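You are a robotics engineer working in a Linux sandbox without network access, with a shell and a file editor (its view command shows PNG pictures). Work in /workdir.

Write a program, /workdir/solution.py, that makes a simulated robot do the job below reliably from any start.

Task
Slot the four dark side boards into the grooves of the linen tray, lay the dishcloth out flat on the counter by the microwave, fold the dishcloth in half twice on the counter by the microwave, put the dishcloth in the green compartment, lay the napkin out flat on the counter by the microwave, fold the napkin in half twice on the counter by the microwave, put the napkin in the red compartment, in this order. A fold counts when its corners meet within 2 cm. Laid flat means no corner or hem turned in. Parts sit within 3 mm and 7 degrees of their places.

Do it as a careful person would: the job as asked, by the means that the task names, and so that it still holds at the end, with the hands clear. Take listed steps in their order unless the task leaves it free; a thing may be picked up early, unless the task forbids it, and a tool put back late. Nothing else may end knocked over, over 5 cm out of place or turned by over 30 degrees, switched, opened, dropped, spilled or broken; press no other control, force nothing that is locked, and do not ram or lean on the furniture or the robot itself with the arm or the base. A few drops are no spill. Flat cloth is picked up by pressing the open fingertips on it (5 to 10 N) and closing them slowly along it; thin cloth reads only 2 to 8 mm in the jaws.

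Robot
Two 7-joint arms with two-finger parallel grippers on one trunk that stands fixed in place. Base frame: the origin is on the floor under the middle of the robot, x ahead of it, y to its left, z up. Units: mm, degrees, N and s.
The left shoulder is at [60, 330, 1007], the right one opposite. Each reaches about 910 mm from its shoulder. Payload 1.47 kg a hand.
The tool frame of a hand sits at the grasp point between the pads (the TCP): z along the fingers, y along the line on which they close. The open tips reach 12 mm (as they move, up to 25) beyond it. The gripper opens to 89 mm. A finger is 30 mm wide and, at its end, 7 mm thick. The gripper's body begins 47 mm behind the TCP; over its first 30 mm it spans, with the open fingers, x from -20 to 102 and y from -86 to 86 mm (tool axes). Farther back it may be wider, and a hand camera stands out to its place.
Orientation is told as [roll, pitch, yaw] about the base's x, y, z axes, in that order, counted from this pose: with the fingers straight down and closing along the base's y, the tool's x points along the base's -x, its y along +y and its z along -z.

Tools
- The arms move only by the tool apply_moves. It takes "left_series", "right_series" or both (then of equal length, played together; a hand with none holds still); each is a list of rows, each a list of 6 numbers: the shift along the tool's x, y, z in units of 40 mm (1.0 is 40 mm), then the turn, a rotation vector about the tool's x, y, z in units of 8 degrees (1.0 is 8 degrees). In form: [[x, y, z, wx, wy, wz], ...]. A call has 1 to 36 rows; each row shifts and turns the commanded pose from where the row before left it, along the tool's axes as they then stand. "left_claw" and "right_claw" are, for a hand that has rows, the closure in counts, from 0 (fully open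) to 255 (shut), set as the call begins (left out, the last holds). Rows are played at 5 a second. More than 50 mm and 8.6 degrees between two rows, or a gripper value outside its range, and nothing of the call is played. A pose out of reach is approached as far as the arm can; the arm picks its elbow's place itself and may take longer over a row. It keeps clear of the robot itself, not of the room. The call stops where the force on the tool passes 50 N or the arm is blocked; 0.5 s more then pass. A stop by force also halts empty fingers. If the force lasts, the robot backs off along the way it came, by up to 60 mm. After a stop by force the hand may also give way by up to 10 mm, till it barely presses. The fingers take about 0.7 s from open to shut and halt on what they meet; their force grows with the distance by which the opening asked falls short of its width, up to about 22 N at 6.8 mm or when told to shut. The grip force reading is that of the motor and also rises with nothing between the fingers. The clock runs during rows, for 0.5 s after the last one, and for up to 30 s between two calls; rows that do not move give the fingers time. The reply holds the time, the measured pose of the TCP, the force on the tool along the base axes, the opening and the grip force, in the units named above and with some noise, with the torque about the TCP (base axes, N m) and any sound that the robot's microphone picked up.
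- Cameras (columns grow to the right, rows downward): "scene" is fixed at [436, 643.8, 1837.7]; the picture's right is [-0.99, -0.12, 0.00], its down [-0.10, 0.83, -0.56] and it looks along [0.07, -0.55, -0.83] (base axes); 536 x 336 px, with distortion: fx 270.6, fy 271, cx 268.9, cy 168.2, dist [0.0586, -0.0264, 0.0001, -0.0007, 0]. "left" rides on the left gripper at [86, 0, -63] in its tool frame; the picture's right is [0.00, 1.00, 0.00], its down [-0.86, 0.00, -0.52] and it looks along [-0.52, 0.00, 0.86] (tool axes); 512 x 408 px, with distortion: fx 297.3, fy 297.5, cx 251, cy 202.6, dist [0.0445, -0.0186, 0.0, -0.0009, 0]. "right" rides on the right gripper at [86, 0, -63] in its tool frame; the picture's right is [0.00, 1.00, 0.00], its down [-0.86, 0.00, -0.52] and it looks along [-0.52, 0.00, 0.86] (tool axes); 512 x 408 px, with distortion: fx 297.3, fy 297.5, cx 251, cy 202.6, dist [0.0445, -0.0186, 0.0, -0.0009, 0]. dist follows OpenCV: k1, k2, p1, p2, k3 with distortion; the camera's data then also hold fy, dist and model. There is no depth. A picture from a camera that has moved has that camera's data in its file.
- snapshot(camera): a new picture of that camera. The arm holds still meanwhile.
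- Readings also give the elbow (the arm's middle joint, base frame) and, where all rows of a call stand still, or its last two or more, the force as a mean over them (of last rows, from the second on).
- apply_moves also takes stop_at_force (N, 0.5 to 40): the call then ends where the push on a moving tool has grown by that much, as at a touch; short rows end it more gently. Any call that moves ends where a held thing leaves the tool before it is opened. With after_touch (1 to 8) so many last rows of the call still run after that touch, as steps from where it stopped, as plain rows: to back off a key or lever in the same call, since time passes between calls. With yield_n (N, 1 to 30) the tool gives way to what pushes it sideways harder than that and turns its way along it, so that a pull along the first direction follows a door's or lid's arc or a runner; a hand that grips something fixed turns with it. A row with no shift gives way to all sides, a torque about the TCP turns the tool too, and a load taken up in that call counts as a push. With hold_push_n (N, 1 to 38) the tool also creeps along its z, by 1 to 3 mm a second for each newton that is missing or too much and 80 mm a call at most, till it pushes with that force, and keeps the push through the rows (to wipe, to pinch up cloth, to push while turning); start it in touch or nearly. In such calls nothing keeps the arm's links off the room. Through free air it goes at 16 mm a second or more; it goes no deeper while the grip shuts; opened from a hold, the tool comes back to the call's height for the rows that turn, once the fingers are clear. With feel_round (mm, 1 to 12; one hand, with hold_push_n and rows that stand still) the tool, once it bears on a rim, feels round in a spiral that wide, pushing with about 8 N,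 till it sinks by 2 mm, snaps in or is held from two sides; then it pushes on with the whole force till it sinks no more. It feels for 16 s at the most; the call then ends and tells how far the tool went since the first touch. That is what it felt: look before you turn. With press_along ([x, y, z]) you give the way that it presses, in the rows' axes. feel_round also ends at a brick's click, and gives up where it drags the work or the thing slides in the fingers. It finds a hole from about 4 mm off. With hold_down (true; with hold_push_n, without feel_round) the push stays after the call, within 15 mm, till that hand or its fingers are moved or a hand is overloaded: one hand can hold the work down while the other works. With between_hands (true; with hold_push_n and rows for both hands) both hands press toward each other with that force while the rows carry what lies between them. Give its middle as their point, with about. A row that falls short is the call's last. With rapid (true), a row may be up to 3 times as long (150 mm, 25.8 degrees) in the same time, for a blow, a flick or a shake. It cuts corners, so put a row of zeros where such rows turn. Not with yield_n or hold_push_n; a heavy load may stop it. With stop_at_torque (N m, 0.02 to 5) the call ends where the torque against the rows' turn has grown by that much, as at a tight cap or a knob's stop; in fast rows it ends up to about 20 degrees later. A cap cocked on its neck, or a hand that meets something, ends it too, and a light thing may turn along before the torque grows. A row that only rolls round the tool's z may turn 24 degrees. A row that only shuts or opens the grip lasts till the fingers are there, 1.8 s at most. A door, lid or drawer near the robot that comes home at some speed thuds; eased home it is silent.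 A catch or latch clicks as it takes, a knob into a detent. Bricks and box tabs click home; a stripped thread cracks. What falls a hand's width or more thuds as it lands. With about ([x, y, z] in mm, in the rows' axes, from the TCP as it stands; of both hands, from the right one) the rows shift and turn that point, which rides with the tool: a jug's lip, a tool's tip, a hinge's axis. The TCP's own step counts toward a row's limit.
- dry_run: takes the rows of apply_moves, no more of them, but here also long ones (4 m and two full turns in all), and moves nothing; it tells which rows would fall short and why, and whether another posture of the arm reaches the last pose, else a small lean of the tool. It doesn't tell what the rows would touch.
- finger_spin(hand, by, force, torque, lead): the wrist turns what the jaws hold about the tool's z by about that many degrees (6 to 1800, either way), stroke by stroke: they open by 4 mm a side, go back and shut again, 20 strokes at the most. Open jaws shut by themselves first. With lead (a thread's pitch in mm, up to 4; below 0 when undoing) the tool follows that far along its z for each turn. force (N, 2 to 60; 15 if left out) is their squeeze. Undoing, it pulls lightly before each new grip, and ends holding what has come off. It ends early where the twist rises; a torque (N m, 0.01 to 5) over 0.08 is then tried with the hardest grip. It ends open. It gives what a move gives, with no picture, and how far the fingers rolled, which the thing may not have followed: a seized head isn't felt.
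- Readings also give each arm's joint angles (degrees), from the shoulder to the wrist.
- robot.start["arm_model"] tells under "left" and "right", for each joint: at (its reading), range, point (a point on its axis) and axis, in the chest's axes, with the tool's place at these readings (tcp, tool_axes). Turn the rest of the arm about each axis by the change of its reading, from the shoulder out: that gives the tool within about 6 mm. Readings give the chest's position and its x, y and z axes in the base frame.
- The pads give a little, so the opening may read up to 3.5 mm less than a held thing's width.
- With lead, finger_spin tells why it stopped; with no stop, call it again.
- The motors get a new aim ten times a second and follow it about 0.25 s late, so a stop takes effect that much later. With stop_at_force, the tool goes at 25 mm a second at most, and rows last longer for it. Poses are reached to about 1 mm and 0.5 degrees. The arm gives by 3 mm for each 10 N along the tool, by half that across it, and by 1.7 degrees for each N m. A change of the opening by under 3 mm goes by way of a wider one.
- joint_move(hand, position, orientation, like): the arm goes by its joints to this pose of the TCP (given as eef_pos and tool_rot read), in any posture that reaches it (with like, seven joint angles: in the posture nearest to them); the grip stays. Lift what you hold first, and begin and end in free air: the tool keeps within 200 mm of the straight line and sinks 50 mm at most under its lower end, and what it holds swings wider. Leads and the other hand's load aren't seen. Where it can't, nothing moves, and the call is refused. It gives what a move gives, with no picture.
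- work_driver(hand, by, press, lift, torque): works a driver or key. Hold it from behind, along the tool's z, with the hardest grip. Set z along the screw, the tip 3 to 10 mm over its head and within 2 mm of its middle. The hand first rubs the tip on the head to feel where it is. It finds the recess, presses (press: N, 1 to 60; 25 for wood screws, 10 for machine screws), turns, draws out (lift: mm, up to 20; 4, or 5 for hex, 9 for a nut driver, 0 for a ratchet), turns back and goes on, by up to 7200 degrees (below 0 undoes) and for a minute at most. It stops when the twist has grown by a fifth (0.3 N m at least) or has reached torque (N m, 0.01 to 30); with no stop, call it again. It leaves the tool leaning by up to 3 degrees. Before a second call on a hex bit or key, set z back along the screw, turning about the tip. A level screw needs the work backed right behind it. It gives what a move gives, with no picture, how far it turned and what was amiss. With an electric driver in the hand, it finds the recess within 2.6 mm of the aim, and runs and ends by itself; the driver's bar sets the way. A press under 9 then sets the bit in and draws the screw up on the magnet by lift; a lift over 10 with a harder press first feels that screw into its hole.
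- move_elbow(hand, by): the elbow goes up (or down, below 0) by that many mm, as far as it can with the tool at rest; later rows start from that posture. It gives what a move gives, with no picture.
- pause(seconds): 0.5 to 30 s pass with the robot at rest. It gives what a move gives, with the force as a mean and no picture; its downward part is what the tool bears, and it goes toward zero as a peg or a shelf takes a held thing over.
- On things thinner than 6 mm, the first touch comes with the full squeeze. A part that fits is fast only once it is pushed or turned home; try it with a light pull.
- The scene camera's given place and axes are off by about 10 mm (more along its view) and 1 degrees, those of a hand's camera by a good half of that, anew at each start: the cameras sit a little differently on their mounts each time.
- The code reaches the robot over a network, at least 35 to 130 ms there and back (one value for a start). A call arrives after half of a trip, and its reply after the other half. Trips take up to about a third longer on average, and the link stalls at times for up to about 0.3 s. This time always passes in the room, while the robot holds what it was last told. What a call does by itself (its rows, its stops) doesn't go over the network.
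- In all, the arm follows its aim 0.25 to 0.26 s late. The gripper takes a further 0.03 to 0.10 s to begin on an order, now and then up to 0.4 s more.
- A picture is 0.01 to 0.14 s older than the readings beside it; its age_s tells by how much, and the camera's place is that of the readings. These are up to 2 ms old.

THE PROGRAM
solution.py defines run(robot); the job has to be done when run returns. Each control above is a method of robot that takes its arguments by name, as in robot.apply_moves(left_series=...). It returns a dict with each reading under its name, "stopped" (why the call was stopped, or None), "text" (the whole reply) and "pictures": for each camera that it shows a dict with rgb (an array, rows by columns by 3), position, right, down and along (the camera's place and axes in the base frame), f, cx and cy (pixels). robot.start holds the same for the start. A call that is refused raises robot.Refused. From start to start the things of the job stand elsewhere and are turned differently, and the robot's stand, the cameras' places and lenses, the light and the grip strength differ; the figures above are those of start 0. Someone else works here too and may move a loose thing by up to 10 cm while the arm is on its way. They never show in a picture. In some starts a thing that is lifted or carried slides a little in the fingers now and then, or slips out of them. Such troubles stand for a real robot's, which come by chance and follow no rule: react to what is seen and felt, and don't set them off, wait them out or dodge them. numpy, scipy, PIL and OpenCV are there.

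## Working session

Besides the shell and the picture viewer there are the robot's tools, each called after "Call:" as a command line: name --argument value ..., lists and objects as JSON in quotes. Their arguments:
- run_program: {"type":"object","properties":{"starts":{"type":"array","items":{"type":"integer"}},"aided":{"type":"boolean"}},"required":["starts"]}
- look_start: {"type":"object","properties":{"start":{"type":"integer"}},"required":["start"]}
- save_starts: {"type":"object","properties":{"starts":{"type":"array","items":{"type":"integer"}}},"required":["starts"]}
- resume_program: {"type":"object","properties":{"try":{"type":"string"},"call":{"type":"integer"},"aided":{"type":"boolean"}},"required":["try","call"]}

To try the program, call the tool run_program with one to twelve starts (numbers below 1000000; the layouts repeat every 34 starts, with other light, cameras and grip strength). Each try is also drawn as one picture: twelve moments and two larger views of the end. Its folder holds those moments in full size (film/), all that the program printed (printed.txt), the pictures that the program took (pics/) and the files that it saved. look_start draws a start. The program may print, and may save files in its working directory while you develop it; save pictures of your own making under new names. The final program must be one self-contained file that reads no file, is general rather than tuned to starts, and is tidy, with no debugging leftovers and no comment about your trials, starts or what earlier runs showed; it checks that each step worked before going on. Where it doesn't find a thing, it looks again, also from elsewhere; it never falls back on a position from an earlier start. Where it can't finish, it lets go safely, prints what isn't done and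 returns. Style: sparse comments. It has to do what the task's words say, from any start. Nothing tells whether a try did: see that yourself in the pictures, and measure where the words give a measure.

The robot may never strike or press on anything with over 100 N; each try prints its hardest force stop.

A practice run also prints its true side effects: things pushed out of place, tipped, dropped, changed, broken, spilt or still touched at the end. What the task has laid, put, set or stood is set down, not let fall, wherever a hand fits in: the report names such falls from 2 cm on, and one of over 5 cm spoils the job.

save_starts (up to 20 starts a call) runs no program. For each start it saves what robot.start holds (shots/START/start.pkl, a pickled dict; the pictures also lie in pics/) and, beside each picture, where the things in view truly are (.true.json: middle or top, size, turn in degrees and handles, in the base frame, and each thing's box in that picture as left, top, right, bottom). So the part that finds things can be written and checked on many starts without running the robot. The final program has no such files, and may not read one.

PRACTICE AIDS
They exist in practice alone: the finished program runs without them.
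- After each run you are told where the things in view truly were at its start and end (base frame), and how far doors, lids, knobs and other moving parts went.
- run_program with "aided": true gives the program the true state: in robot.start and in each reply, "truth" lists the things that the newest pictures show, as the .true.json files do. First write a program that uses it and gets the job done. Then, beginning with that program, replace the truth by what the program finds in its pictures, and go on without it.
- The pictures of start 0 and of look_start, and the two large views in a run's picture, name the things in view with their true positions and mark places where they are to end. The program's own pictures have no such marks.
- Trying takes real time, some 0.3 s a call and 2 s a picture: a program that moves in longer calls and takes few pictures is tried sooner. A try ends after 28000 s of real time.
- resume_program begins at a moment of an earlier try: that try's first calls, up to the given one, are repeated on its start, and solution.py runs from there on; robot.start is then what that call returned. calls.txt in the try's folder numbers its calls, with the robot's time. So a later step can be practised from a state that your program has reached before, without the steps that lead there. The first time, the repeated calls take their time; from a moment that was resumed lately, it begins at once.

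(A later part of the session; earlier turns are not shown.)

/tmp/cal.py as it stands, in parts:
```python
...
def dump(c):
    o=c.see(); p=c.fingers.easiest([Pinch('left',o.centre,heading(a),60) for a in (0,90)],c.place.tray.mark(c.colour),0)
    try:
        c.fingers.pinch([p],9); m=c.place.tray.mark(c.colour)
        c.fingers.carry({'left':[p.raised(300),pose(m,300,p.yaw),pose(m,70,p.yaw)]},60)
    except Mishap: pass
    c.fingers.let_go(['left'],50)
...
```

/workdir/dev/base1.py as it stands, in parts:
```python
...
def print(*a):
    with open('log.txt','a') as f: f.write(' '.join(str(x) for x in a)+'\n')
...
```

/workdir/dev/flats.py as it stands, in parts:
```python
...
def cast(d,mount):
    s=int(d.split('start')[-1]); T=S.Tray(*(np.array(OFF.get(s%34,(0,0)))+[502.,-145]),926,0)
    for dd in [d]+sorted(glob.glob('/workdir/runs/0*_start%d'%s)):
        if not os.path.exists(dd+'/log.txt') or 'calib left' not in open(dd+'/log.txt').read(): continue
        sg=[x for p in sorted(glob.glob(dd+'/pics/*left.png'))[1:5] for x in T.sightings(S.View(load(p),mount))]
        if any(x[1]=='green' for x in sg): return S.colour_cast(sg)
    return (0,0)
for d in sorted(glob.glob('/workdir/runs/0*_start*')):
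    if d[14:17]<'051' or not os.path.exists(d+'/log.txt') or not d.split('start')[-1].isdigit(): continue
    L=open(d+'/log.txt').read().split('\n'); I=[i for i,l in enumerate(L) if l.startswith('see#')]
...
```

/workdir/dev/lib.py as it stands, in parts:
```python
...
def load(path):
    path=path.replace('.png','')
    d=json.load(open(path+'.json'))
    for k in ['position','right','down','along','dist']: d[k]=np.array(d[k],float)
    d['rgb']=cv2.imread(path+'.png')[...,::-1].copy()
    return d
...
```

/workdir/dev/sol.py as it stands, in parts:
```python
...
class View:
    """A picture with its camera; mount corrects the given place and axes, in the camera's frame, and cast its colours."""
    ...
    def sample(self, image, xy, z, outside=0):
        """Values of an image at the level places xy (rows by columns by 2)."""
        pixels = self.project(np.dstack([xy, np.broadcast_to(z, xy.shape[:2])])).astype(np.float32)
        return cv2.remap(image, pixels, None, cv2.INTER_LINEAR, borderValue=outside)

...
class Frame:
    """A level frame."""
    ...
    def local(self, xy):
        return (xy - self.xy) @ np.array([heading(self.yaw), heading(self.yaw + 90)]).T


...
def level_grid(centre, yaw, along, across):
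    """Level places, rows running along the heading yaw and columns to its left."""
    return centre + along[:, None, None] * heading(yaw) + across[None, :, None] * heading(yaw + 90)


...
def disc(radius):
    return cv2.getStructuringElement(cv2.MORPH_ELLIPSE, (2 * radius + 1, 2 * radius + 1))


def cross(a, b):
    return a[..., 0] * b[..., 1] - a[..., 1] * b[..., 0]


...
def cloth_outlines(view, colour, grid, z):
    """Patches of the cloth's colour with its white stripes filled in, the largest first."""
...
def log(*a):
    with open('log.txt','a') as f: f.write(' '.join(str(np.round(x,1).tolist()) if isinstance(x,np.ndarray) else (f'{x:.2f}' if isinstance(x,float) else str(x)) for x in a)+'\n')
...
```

View /workdir/dev/v.png

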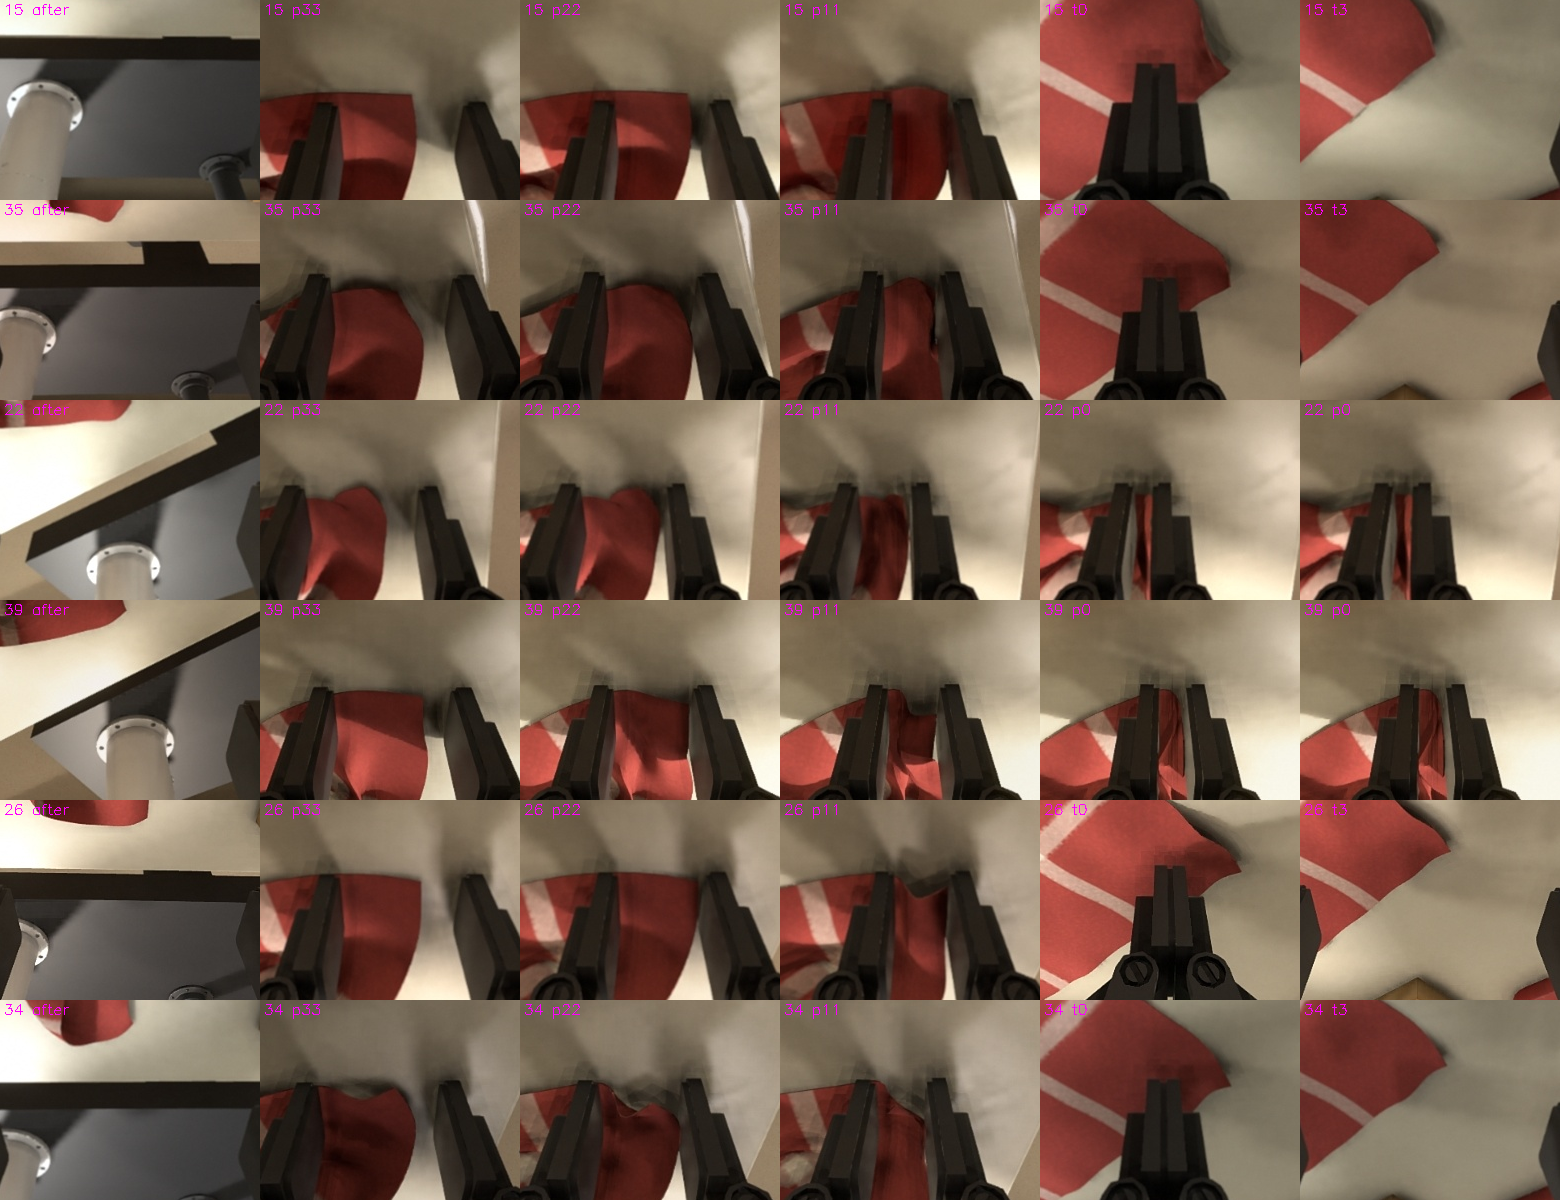

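```bash
cd /workdir && grep -E "edge|STOP|shut|SHORT" runs/067_start7/log.txt | cut -c1-150 | head -9; cat > dev/knots.py <<'E'
exec(open('/workdir/dev/flats.py').read().split("for d in sorted(glob.glob('/workdir/runs/0*_start*')):\n    if d[14:17]<'051'")[0])
out=[]
for d in sorted(glob.glob('/workdir/runs/0*_start*')):
    if d[14:17]<'053' or not os.path.exists(d+'/log.txt') or not d.split('start')[-1].isdigit(): continue
    L=open(d+'/log.txt').read().split('\n'); I=[i for i,l in enumerate(L) if l.startswith('see#')]
    want={int(L[a].split()[0][4:]):b for a,b in zip(I,I[1:]+[len(L)]) if any(x.startswith('  ends') for x in L[a:b])}
    C=None
    for f in sorted(glob.glob(d+'/k*.pkl')):
        k=pickle.load(open(f,'rb'))
        if k['kind']!='see' or k['tile'] not in want or not k['truth']: continue
        C=C or cast(d,k['mount'])
        g=[re.search(r'GAP.*',l).group(0)[3:].replace(' ','/') if 'GAP' in l else '-' for l in L[want[k['tile']]:] if l.startswith(('see#','final#'))][:4]
        out.append((d[14:].replace('_start','/')+'#%d'%k['tile'],k,C,g[1::2]))
pickle.dump(out,open('/tmp/knots.pkl','wb'))
E
python3 dev/knots.py; cat > dev/knots2.py <<'E'
import sys; sys.path.insert(0,'/workdir/dev'); import pickle,numpy as np,cv2,sol as S
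from scipy import ndimage
R=[]
for name,k,C,g in pickle.load(open('/tmp/knots.pkl','rb')):
    T=k['tray']; G=S.level_grid(T['xy'],T['yaw'],np.arange(-75.,545),np.arange(-255.,285)); v=S.View(k['picture'],k['mount'],C)
    o=S.cloth_outlines(v,k['colour'],G,T['z']+2)[0]; P=ndimage.gaussian_filter1d(o.points,2,axis=0,mode='wrap')
    ch=np.roll(P,-22,0)-np.roll(P,22,0); notch=(S.cross(ch,P-np.roll(P,22,0))/np.linalg.norm(ch,axis=1)).max()
    L=v.sample(v.rgb[...,int(k['colour']=='green')].astype(np.float32),G,T['z']+2); F=S.Frame(*T['xy'],0,T['yaw'])
    m=cv2.fillPoly(np.zeros(L.shape,np.uint8),[np.rint(F.local(o.points)+[75,255]).astype(np.int32)[:,::-1]],1); m=cv2.erode(m,S.disc(4))>0
    B=cv2.morphologyEx(cv2.GaussianBlur(L,(0,0),1.5),cv2.MORPH_OPEN,S.disc(8)); bg=cv2.GaussianBlur(B*m,(0,0),22)/(cv2.GaussianBlur(m.astype(np.float32),(0,0),22)+1e-6)
    R.append((round(float(notch),1),round(float((B/(bg+1e-3))[m].min()),2),name,k['colour'][0],k['truth']['lies_open'],int(k['truth']['top_z']),*g))
print(len(R),np.percentile([r[0] for r in R],(50,75,90)),np.percentile([r[1] for r in R],(10,25,50)))
for r in sorted(R)[::-1][:10]: print(*r)
print()
for r in sorted(R,key=lambda r:r[1])[:14]: print(*r)
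print()
for r in R:
    if len(r)>7 and (r[6]=='-' or r[7]=='-' or int(r[6].split('/')[-1])>14 or int(r[7].split('/')[-1])>19) and r[2]>'056': print(*r)
E
python3 dev/knots2.py
```

```text
  edge 0.88 [410.1, 323.9] 0.14
  edge 0.87 [409.6, 548.9] -89.86
shut l t 14.60 rt 36 [585.3, 196.0, 935.9, 196.7, 0.8, -2.8] F [-1.5, 0.4, 7.3] w 4.00 8.90 q [24, 14, -11, 105, 6, 60, 26]
shut l t 36.90 rt 100 [534.4, 347.3, 937.0, 179.8, 0.2, -0.3] F [0.4, -1.0, 8.9] w 6.80 3.40 q [11, 3, -13, 119, 1, 58, -3]
STOP 38.10 stopped in row 4 (left hand): the held thing left the tool; the commanded pose is now the measured one
  edge 0.68 [323.2, 327.6] -0.86
  edge 0.77 [326.5, 551.6] -90.86
SHORT [614.0, 371.0, 1288.0, 180.0, 24.0, 0.0] l t 45.60 rt 112 [618.0, 370.9, 1273.3, 179.8, 22.5, 0.1] F [-0.2, -0.9, -0.5] w 89.10 0.10 q [7, 9, -1
shut l t 55.80 rt 142 [803.8, 369.2, 938.8, 208.7, 14.0, 8.9] F [0.7, -1.0, 8.4] w 2.50 6.00 q [7, 51, -16, 51, 4, 64, 26]
107 [3.6 4.  4.6] [0.616 0.75  0.8  ]
8.2 0.67 064/114#13 g 0.98 924 2/1/7 4/16
6.0 0.78 054/56#6 g 0.99 921 2/6/11 4/10
5.5 0.73 056/77#18 g 0.98 918 2/10/32 2/8/26
5.3 0.86 053/26#9 r 0.99 922 2/9/25 4/22
5.0 0.71 063/22#9 g 0.98 922 2/3/9 4/10
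5.0 0.48 066/309#12 g 0.98 923 - 2/3/10
4.9 0.63 054/37#17 r 0.97 919 2/7/7
4.8 0.42 064/105#6 g 0.96 926 2/8/9 4/14
4.7 0.79 066/322#26 r 1.0 918
4.7 0.63 066/313#18 r 0.95 925 2/2/36 2/1/40

4.8 0.42 064/105#6 g 0.96 926 2/8/9 4/14
3.1 0.47 066/309#13 g 0.98 923 2/6/14 4/19
3.5 0.47 066/322#13 g 1.0 925 2/3/15 4/25
5.0 0.48 066/309#12 g 0.98 923 - 2/3/10
3.4 0.48 066/309#14 g 0.98 923 2/3/10 4/19
3.8 0.53 064/102#18 r 0.98 923 2/5/13 4/22
3.5 0.55 066/309#11 g 0.99 921 - 2/6/14
3.9 0.58 066/309#24 g 0.98 923 2/5/17
3.2 0.6 063/26#8 g 0.98 920 2/5/9 4/11
2.7 0.61 054/48#6 g 0.97 925 2/8/35 4/23
4.0 0.61 056/74#10 g 0.98 923 2/6/9 4/16
4.1 0.62 053/39#6 r 0.98 921 2/6/12 4/20
3.6 0.62 064/118#7 g 1.0 922 2/4/8 2/3/7
4.9 0.63 054/37#17 r 0.97 919 2/7/7

3.1 0.79 056/71#9 g 1.0 920 2/6/7 4/29
3.8 0.81 056/72#19 r 0.97 925 2/9/17 4/12
3.9 0.79 056/76#7 g 0.99 918 2/7/20 4/52
5.5 0.73 056/77#18 g 0.98 918 2/10/32 2/8/26
3.6 0.76 056/89#7 g 1.0 919 2/2/6 4/20
3.1 0.83 056/98#7 g 0.99 920 2/6/15 4/22
3.8 0.53 064/102#18 r 0.98 923 2/5/13 4/22
3.7 0.82 064/129#8 g 0.99 926 2/5/8 4/20
3.5 0.55 066/309#11 g 0.99 921 - 2/6/14
5.0 0.48 066/309#12 g 0.98 923 - 2/3/10
4.7 0.63 066/313#18 r 0.95 925 2/2/36 2/1/40
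3.5 0.84 066/320#15 r 0.97 922 2/5/19 4/17
3.5 0.47 066/322#13 g 1.0 925 2/3/15 4/25
3.4 0.87 066/336#15 r 0.98 923 2/1/22 4/17
```

```bash
cd /workdir && wc -l parts/*.py && cat parts/i_linen.py
```

```text
  267 parts/a_core.py
  112 parts/b_tray.py
   60 parts/c_boardsee.py
  169 parts/d_clothsee.py
   15 parts/e_counter.py
  114 parts/f_survey.py
  195 parts/g_boards.py
  261 parts/h_fingers.py
  373 parts/i_linen.py
   21 parts/z_run.py
 1587 total


class Linen:
    """Flattens, folds and stows one cloth on the counter to the left of the tray."""

    def __init__(self, place, colour):
        self.place, self.arms, self.colour = place, place.arms, colour
        self.fingers = Fingers(place)
        self.table = place.find_table()
        self.middle = self.table.place(170, 0)
        self.ahead, self.left = heading(self.table.yaw), heading(self.table.yaw + 90)
        self.grid = level_grid(self.table.xy, self.table.yaw, np.arange(-75.0, 545), np.arange(-255.0, 285))
        self.tried, self.laid, self.areas, self.neighbours = [], [], [], []
        self.side, self.least_side = CLOTH_SIDES[colour], FLAT_SIDES[colour]
        self.lane = max(self.table.local(self.arms.shoulder["left"][:2])[1] - 35, -35)
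        self.folds, self.smoothings, self.misses, self.creased = 0, 0, 0, False
        self.last_side = np.zeros((2, 2)), 1
        self.thickest = 3.6

    def outlines(self, view, colour):
        return cloth_outlines(view, colour, self.grid, self.place.counter + 2)

    def see(self):
        for x, y in ((120, self.lane - 35) if self.folds else (225, 0), (355, 55), (185, -85), (185, 125), (335, -85)):
            view = self.place.overlook(self.table.place(x, y))
            outline = next(iter(self.outlines(view, self.colour)), None)
            if outline and outline.whole:
                self.neighbours = [patch for other in CLOTH_SIDES.keys() - {self.colour} for patch in self.outlines(view, other)]
                note(self, outline)  #D
                return outline
        raise Failure("it was not found")

    def spot(self, x, y):
        """A corner of the square where the cloth is to lie; x and y are signs."""
        return self.middle + CLOTH_SIDE / 2 * (x * self.ahead + y * self.left)

    def open_out(self, outline):
        """Do the most promising of the moves that the outline allows."""
        self.areas.append(outline.area / CLOTH_SIDE ** 2)
        self.recall(outline)
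        options = sorted(self.options(outline), key=lambda option: -option[0])
        self.smoothings = 0
        for worth, action, details in options:
            did(action.__name__, worth, details)  #D
            before = self.tried
            self.tried = before[-4:] + [corner.xy for corner in details if isinstance(corner, Corner)]
            if action(*details):
                return
            self.tried = before
        raise Failure("it lies out of reach")

    def recall(self, outline):
        """Trust the corners that still lie where a hand laid them, however they look now."""
        laid, self.laid = self.laid, []
        for xy, score in laid:
            corner = min(outline.corners, key=lambda corner: np.linalg.norm(corner.xy - xy))
            if np.linalg.norm(corner.xy - xy) < 40:
                corner.score = max(corner.score, 0.7 * score)
                self.laid.append((corner.xy, 0.7 * score))
        outline.corners.sort(key=lambda corner: -corner.score)

    def options(self, outline):
        """Each possible move, with the odds that it helps."""
        def fresh(corner):
            repeats = sum(np.linalg.norm(corner.xy - xy) < 15 for xy in self.tried)
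            crowded = any(patch.depth(corner.xy) > -12 for patch in self.neighbours)
            return 0.3 ** (repeats + 2 * crowded)

        doubled = self.stuck(4) and self.areas[-1] < 0.6 or any(outline.oblong(self.side / 2, self.side / n) for n in (1, 2))
        for corner in outline.corners:
            odds = (corner.score + 0.02) * fresh(corner)
            if self.areas[-1] < 0.33 and not self.laid:
                odds *= 2 ** ((outline.centre - corner.xy) @ self.ahead / 90)
            out = unit(corner.xy - outline.centre) - 0.7 * corner.inward + (self.middle - outline.centre) / 150
            x, y = np.sign(out @ self.ahead - 0.6), np.sign(out @ self.left)
            gain = (self.spot(x, y) - corner.xy) @ unit(x * self.ahead + y * self.left)
            gain = np.clip((gain * (1.5 - min(*corner.runs, 70) / 70) - 20) / 60, 0, 1)
            yield (0.25 if self.stuck(1) else 0.5) * odds * gain, self.drag, (corner, x, y)
            yield 0.02 * odds, self.drag, (corner, -y, x)
            if doubled:
                yield 3 + fresh(corner) * (2 + corner.inward @ (self.ahead - self.left)), self.shake_out, (corner,)
        for right, left in itertools.permutations(outline.corners[:7], 2):
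            chord = left.xy - right.xy
            slant = bearing(chord) - self.table.yaw
            if not (175 < np.linalg.norm(chord) < self.side + 8 and -15 < slant < 165):
                continue
            hems = outline.hem(left, right), outline.hem(right, left)
            if (hems[0] - hems[1] if max(hems) > 0.3 else cross(right.inward + left.inward, chord)) < 0:
                odds = (left.score + 0.02) * outline.adjacent(left, right) * (0.7 + 0.5 * max(hems))
                odds = (right.score + 0.02) * (odds + 0.3 * (1 - left.score) * (self.areas[-1] > 0.38)) / (1 + (slant > 150))
                yield odds * fresh(left) * fresh(right) * self.promise(left, right), self.spread, (left, right)

    def promise(self, left, right):
        """What is left to gain if these corners are the ones that the last spread laid."""
        ends, promise = self.last_side
        return promise if np.linalg.norm(ends - [left.xy, right.xy], axis=1).max() < (100 if self.stuck(1) else 45) else 1

    def stuck(self, moves):
        """Whether so many moves have opened the cloth no further."""
        return len(self.areas) > moves and max(self.areas[-moves:]) < max(self.areas[:-moves]) + 0.03

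    def drag(self, corner, x, y):
        """Draw one corner low over the counter to its place."""
        out = unit(x * self.ahead + y * self.left)
        twist = np.clip(nearest(bearing(-out) - bearing(corner.inward), 0), -130, 130)
        goal = self.spot(x, y) - 36 * out
        pinch = self.fingers.easiest([Pinch.of_hem("left", corner.xy, *corner.hems(sense)) for sense in (1, -1)], goal, twist)
        if not pinch:
            return False
        self.fingers.pinch([pinch], 9)
        start, end = pinch.raised(0), pose(goal, 16, pinch.yaw + twist)
        rise = min(55, np.linalg.norm(goal - pinch.xy) / 4)
        self.fingers.carry({"left": [shifted(0.8 * start + 0.2 * end, z=rise), shifted(end, -20 * out, rise / 5), end]}, 30, 14)
        self.fingers.let_go(["left"])
        self.laid.append((self.spot(x, y), corner.score))
        return True

    def shake_out(self, corner):
        pinches = [Pinch("left", corner.xy + 42 * corner.inward, corner.hems(sense)[0], 36) for sense in (1, -1)]
        return self.trail_out(self.fingers.easiest(pinches, self.middle, 0))

    def trail_out(self, pinch):
        """Lift the top layer alone till the rest falls open, and trail it down again."""
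        if not pinch:
            return False
        self.fingers.pinch([pinch], 5)
        over, goal = self.table.place(60, -20), self.spot(0.8, -0.5)
        stages = [(pinch.xy, 120 + 12 * pinch.floor), (over, 370), (0.7 * over + 0.3 * goal, 240), (goal, 16)]
        self.fingers.carry({pinch.hand: [pose(xy, rise, pinch.yaw) for xy, rise in stages]}, 30)
        self.fingers.let_go([pinch.hand])
        self.areas = []
        return True

    def spread(self, left, right):
        """Hold one side taut, and draw the cloth in over the counter's edge."""
        base, way = self.middle, -self.ahead
        corners = dict(zip(HANDS, (left, right)))
        bodies = [corner.hems(-SIDE[hand])[1] for hand, corner in corners.items()]
        for flips in itertools.product((-1, 1), repeat=2):
            pinches = [Pinch.of_hem(hand, corners[hand].xy, *corners[hand].hems(flip * SIDE[hand]))
                       for hand, flip in zip(HANDS, flips)]
            line = Line(pinches, [left.xy, right.xy], bodies)
            if line.sense < 0 and self.fingers.can_lay(line, base, way):
                break
        else:
            return False
        if flips != (-1, -1): log("NOTE flips", *flips)  #D
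        self.fingers.pinch(line.pinches, 8)
        aloft = base + 111 * way
        line.length = min(line.length, self.side) - 8
        self.fingers.carry(line.swung(aloft, way, 80, 290), 30, 12)
        self.fingers.tauten(line, aloft, way, (0, 290), self.side + 26)
        self.fingers.carry(line.paths(base, way, [(196, 285), (196, 280), (196, 210), (81, 180), (-69, 95), (-136, 14)]),
                           [25, 2, 20, 25, 25, 20])
        self.fingers.let_go(HANDS, 26)
        ends = np.array([base - 136 * way + line.length / 2 * SIDE[hand] * line.left(way) for hand in HANDS])
        whole_side = -12 < line.length - self.side < 25
        self.laid = list(zip(ends, (left.score, right.score))) if whole_side else []
        self.last_side = ends, self.promise(left, right) * (0.5 if whole_side else 0.1)
        self.tried = []
        return True

    def smooth(self, outline):
        """Stroke the pinched far corners flat along each of their hems, and any corner that is drawn in."""
        self.smoothings += 1
        done = False
        for corner in outline.full_corners() if self.smoothings < 4 else ():
            x, y = np.sign(self.table.local(corner) - self.table.local(outline.centre))
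            ridged = x > 0 and self.smoothings < 3
            if ridged or outline.depth(corner) < -9:
                along, across = np.roll([x * self.ahead, y * self.left], self.smoothings, 0)
                did("iron", outline.depth(corner), [corner, bearing(along)])  #D
                self.fingers.splay(corner - 5 * ridged * across, unit(across + (2.2 if ridged else 1) * along))
                done = True
        return done

    def lies_flat(self, outline):
        """Whether no pleat shortens the open cloth; every time it is asked, a slightly smaller cloth will do."""
        if not outline.square(self.side, 15):
            return False
        self.least_side -= 1
        return min(np.sqrt(outline.area), outline.shortest_side() + 10) > self.least_side

    def first_fold(self, outline):
        """Pinch up the middles of the side hems, let both halves hang, and trail them down together."""
        near, far = outline.end(self.ahead), outline.end(-self.ahead)[::-1]
        ends = [outline.nearest(a + (self.side / 2 - 4) * unit(b - a)) for a, b in zip(near, far)]
        across = unit(ends[0] - ends[1])
        body, way = heading(bearing(across) - 90), -self.left
        line = Line([Pinch(hand, end - 18 * SIDE[hand] * across, body, 40) for hand, end in zip(HANDS, ends)], ends, [body] * 2)
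        log("  ends", np.array(ends))  #D
        centre = self.table.place(self.side / 2 + 18, self.lane - 75)
        if body @ self.ahead < 0.9 or not self.fingers.can_lay(line, centre, way):
            return False
        self.fingers.pinch(line.pinches, 8)
        if max(map(self.arms.width, HANDS)) > self.thickest:
            self.thickest += 1
            raise Mishap("a hem is bunched in the fingers")
        self.fingers.carry(line.lifted([(0, 60), (0, 165)]), 25)
        line.length = max(line.length, self.side - 8)
        swing = line.swung(centre - 160 * way, way, 165, 165)
        trail = line.paths(centre, way, [(-160, 157), (-145, 140), (-45, 112), (5, 80), (40, 40), (55, 15)])
        # The right hand leans, which keeps its wrist from under the left forearm.
        for paths, leans in ((swing, (0, 8, 16, 24, 30)), (trail, (30, 30, 18, 10, 3, 0))):
            paths["right"] = paths["right"] + np.outer(leans, pose((0, 0), 0, 0, self.left))
        self.fingers.carry(swing, 25, 12, rest=1)
        self.arms.sync()
        self.fingers.carry(trail, [2] + [18] * 5)
        self.fingers.let_go(HANDS, 45)
        self.part()
        self.folds, self.creased, self.areas = 1, False, []
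        return True

    def press_crease(self, outline):
        """Lay the standing crease over at both ends, which draws the top layer level with the lower one."""
        x, y = self.table.local(outline.points).T
        paths = {}
        for hand, station, lean in (("left", x.max() - 22, 0), ("right", max(x.min(), 0) + 22, 16)):
            crease = y[np.abs(x - station) < 10].min()
            paths[hand] = [pose(self.table.place(station, crease + aside), rise + lean / 16,
                                self.table.yaw + 180 * SIDE[hand], lean * self.left)
                           for aside, rise in ((16, 170), (16, 70), (16, 25), (16, 14), (6, 11), (-2, 6), (-5, -0.5))]
        self.fingers.move({"left": paths["left"][0]}, grip=0)
        self.fingers.move({hand: path[:3] for hand, path in paths.items()}, step=[90, 50, 25], grip=0, rest=1)
        self.arms.sync()
        self.fingers.move({hand: path[3:] for hand, path in paths.items()}, step=[11, 5, 5, 3], rest=2)
        for hand in HANDS: say(self.arms, hand, "crease")  #D
        self.fingers.move({hand: shifted(path[-1], z=100) for hand, path in paths.items()}, step=35)
        self.part()
        self.creased = True

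    def part(self):
        arms = self.arms
        away = unit((arms.aim["left"] - arms.aim["right"])[:2]), -arms.outward("right", arms.aim["right"])
        arms.move({hand: shifted(arms.aim[hand], 50 * way, 40) for hand, way in zip(HANDS, away)})
        arms.move({"right": self.place.rest_pose("right")})

    def take_hem(self, outline):
        """Slide the folded cloth out over the edge, and grip all layers at both ends of its near hem."""
        if self.table.local(outline.points)[:, 0].min() < -5:
            self.fingers.slide(outline.centre, self.table.yaw, outline.centre + 50 * self.ahead)
            outline = self.see()
        left, right = outline.end(self.ahead)
        hem = Frame(*left, self.place.counter, bearing(left - right) - 90)
        x, y = hem.local(outline.points).T
        insets = {"left": 11, "right": max(np.ptp(y[x < 25]) - 34, 95)}
        side = y[x < 25].max()
        starts = {hand: x[np.abs(side - inset - y) < 15].min() for hand, inset in insets.items()}
        edge = starts["left"] + OVERHANG + (0, 0, 3, -3)[self.misses % 4]
        log("  hem left", self.lane, 11.0, float(edge - starts["left"]), 0.0); log("  hem right", hem.yaw, insets["right"], float(edge - starts["right"]), 0.0)  #D
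        self.fingers.slide(hem.place(edge + 8, side - 62), hem.yaw, self.table.place(8, self.lane - 62))
        watch(self.fingers, "slid")  #D
        corner = self.table.place(0, self.lane)
        overhangs = {hand: np.clip(edge - start, 14, 30) for hand, start in starts.items()}
        return self.lift_hem(self.fingers.scoop(corner, self.ahead, overhangs, insets), corner)

    def lift_hem(self, clamp, corner):
        """Raise the held hem and look behind it; if a layer has stayed on the counter, lay it down again."""
        depth = np.mean(list(clamp.depths.values()))
        if all(map(self.fingers.holds, HANDS)):
            self.fingers.move(clamp.paths(corner, self.ahead, [(12 - depth, 50, 22)]), step=15, rest=1)
            view = self.arms.look("left")
            behind = level_grid(corner, self.table.yaw, np.arange(-30.0, 8), np.arange(-150.0, 5))
            stayed = (view.sample(cloth_dye(view, self.colour), behind, self.place.counter, -1) > 0).sum()
            watch(self.fingers, "lifted"); log("NOTE", stayed)  #D
            if stayed < 450:
                return clamp
            self.fingers.move(clamp.paths(corner, self.ahead, [(-depth, 26, 28), (-2 - depth, 12, 36)]), step=15)
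        self.unclamp(self.ahead)
        raise Mishap("a layer was missed")

    def second_fold(self, clamp):
        """Draw the strip's lower half in over the edge, and bring the held end back over it."""
        corner, way = self.table.place(32, self.lane), self.ahead
        stages = [(-110, 120, 15), (-165, 225, 0), (-165, 220, 0), (-125, 135, 0), (-20, 95, -6),
                  (self.side - 100, 110, -6), (75, 75, -4)]
        self.fingers.carry(clamp.paths(corner, way, stages), [25, 25, 2, 20, 20, 20, 18], rest=1)
        self.arms.sync()
        watch(self.fingers, "trailed")  #D
        patches = self.outlines(self.arms.look("left"), self.colour)
        if patches:
            points = np.concatenate([patch.points for patch in patches])
            left, right = (bounding_corner(points, -way, side * self.left) for side in (1, -1))
            mid(self, "l", left, left - corner); mid(self, "r", right, right - corner); tile(self, patches, [left, right]); keep(self, "mid")  #D
            if np.linalg.norm(left - corner) < 50:
                corner = left
                if abs((left - right) @ way) < 30:
                    way = heading(bearing(left - right) - 90)
        self.fingers.carry(clamp.paths(corner - 3.5 * way, way, [(41, 46, 27), (8, 18, 36)]), 15, rest=1)
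        self.unclamp(way)
        self.folds = 2

    def unclamp(self, way, gape=26, sweep=(18, 9)):
        """Open the hands, and let the upper fingers sweep the hem down as they leave."""
        arms = self.arms
        watch(self.fingers, "laid")  #D
        arms.grip(HANDS, gape)
        arms.move({hand: [shifted(arms.aim[hand], -back * way, up) for back, up in (sweep, (sweep[0] + 7, 35), (0, 120))]
                   for hand in HANDS}, step=[8, 12, 40])
        self.part()

    def stow(self, clamp):
        """Carry the folded cloth by all four hems, and trail it down into its compartment."""
        arms, tray = self.arms, self.place.tray
        way = heading(tray.yaw)
        corner = tray.mark(self.colour) - 66 * way + (self.side / 4 - 2) * heading(tray.yaw + 90)
        self.fingers.carry(clamp.paths(arms.aim["left"][:2] + clamp.insets["left"] * self.left, self.ahead, [(40, 190, 0)]))
        self.fingers.carry(clamp.paths(corner, way, [(40, 231, 0), (115, 176, 0), (115, 168, 0)]), [25, 20, 2])
        arms.sync()
        self.fingers.carry(clamp.paths(corner, way, [(115, 126, 6), (85, 112, 12), (35, 78, 18), (3, 49, 20)]), 15)
        self.unclamp(way, 20, (30, 4))

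    def stowed(self):
        """Whether the cloth lies folded within its compartment; if it lies there badly, bring it back to the counter."""
        arms, tray = self.arms, self.place.tray
        mark = tray.mark(self.colour)
        arms.move({"left": arms.viewpoint("left", np.r_[mark, tray.z], 320, 130, (16, -20))}, grip=OPEN, rest=1)
        around = level_grid(mark, tray.yaw, np.arange(-125.0, 125), np.arange(-115.0, 115))
        outline = next(iter(cloth_outlines(arms.look("left"), self.colour, around, tray.z + 6)), None)
        if outline is None or outline.area < 6000:
            return False
        log("NOTE in", float(outline.fullness()), round(np.abs(tray.local(outline.points) - tray.local(mark)).max()))  #D
        if _S.pop("redo", 0): final(self); outline.area /= 2  #D
        if outline.fullness() > 0.82 and np.abs(tray.local(outline.points) - tray.local(mark)).max() < 100:
            return True
        pinches = [Pinch("left", outline.centre, heading(turn), 36, floor=TRAY_FLOOR) for turn in (40, 90)]
        self.trail_out(self.fingers.easiest(pinches, self.middle, 0))
        return False

    def recover(self):
        """Lay down whatever is still held, and clear the hands."""
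        arms = self.arms
        arms.sync()
        holding = [hand for hand in HANDS if self.fingers.holds(hand) and arms.aim[hand][2] > self.place.counter + 75]
        idle = [hand for hand in HANDS if hand not in holding and arms.aim[hand][2] < self.place.counter + 200]
        if idle:
            self.fingers.let_go(idle, 70)
        if len(holding) == 1:
            arms.move({OTHER[holding[0]]: self.place.rest_pose(OTHER[holding[0]])}, step=45)
        if holding:
            shift = self.spot(-0.6, -0.2) - np.mean([arms.aim[hand][:2] for hand in holding], axis=0)
            arms.move({hand: [pose(arms.aim[hand][:2] + shift + along * self.ahead, self.place.counter + rise, arms.aim[hand][3], arms.aim[hand][4:])
                              for along, rise in ((60, 220), (0, 50))] for hand in holding}, step=25)
            self.fingers.let_go(holding, 70)
        self.part()

    def work(self):
        for _ in range(60):
            outline = self.see()
            if self.folds and not outline.oblong(self.side / 2, self.side / self.folds):
                self.folds = 0
            try:
                if self.folds == 1 and not self.creased:
                    self.press_crease(outline)
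                elif self.folds and (self.misses > 4 if self.misses else outline.fullness() < 0.925):
                    log("NOTE untidy", float(outline.fullness()))  #D
                    self.folds = 0
                elif self.folds == 1:
                    self.second_fold(self.take_hem(outline))
                elif self.folds == 2:
                    self.place.relocate_tray("right", 1)
                    self.stow(self.take_hem(outline))
                    if self.stowed():
                        return
                elif not (outline.square(self.side, 26) and self.smooth(outline)
                          or self.lies_flat(outline) and self.first_fold(outline)):
                    self.open_out(outline)
                self.misses = 0
            except Mishap as mishap:
                log("MISHAP", mishap)  #D
                self.misses += 1
                self.recover()
        raise Failure("it could not be laid flat and folded")
```

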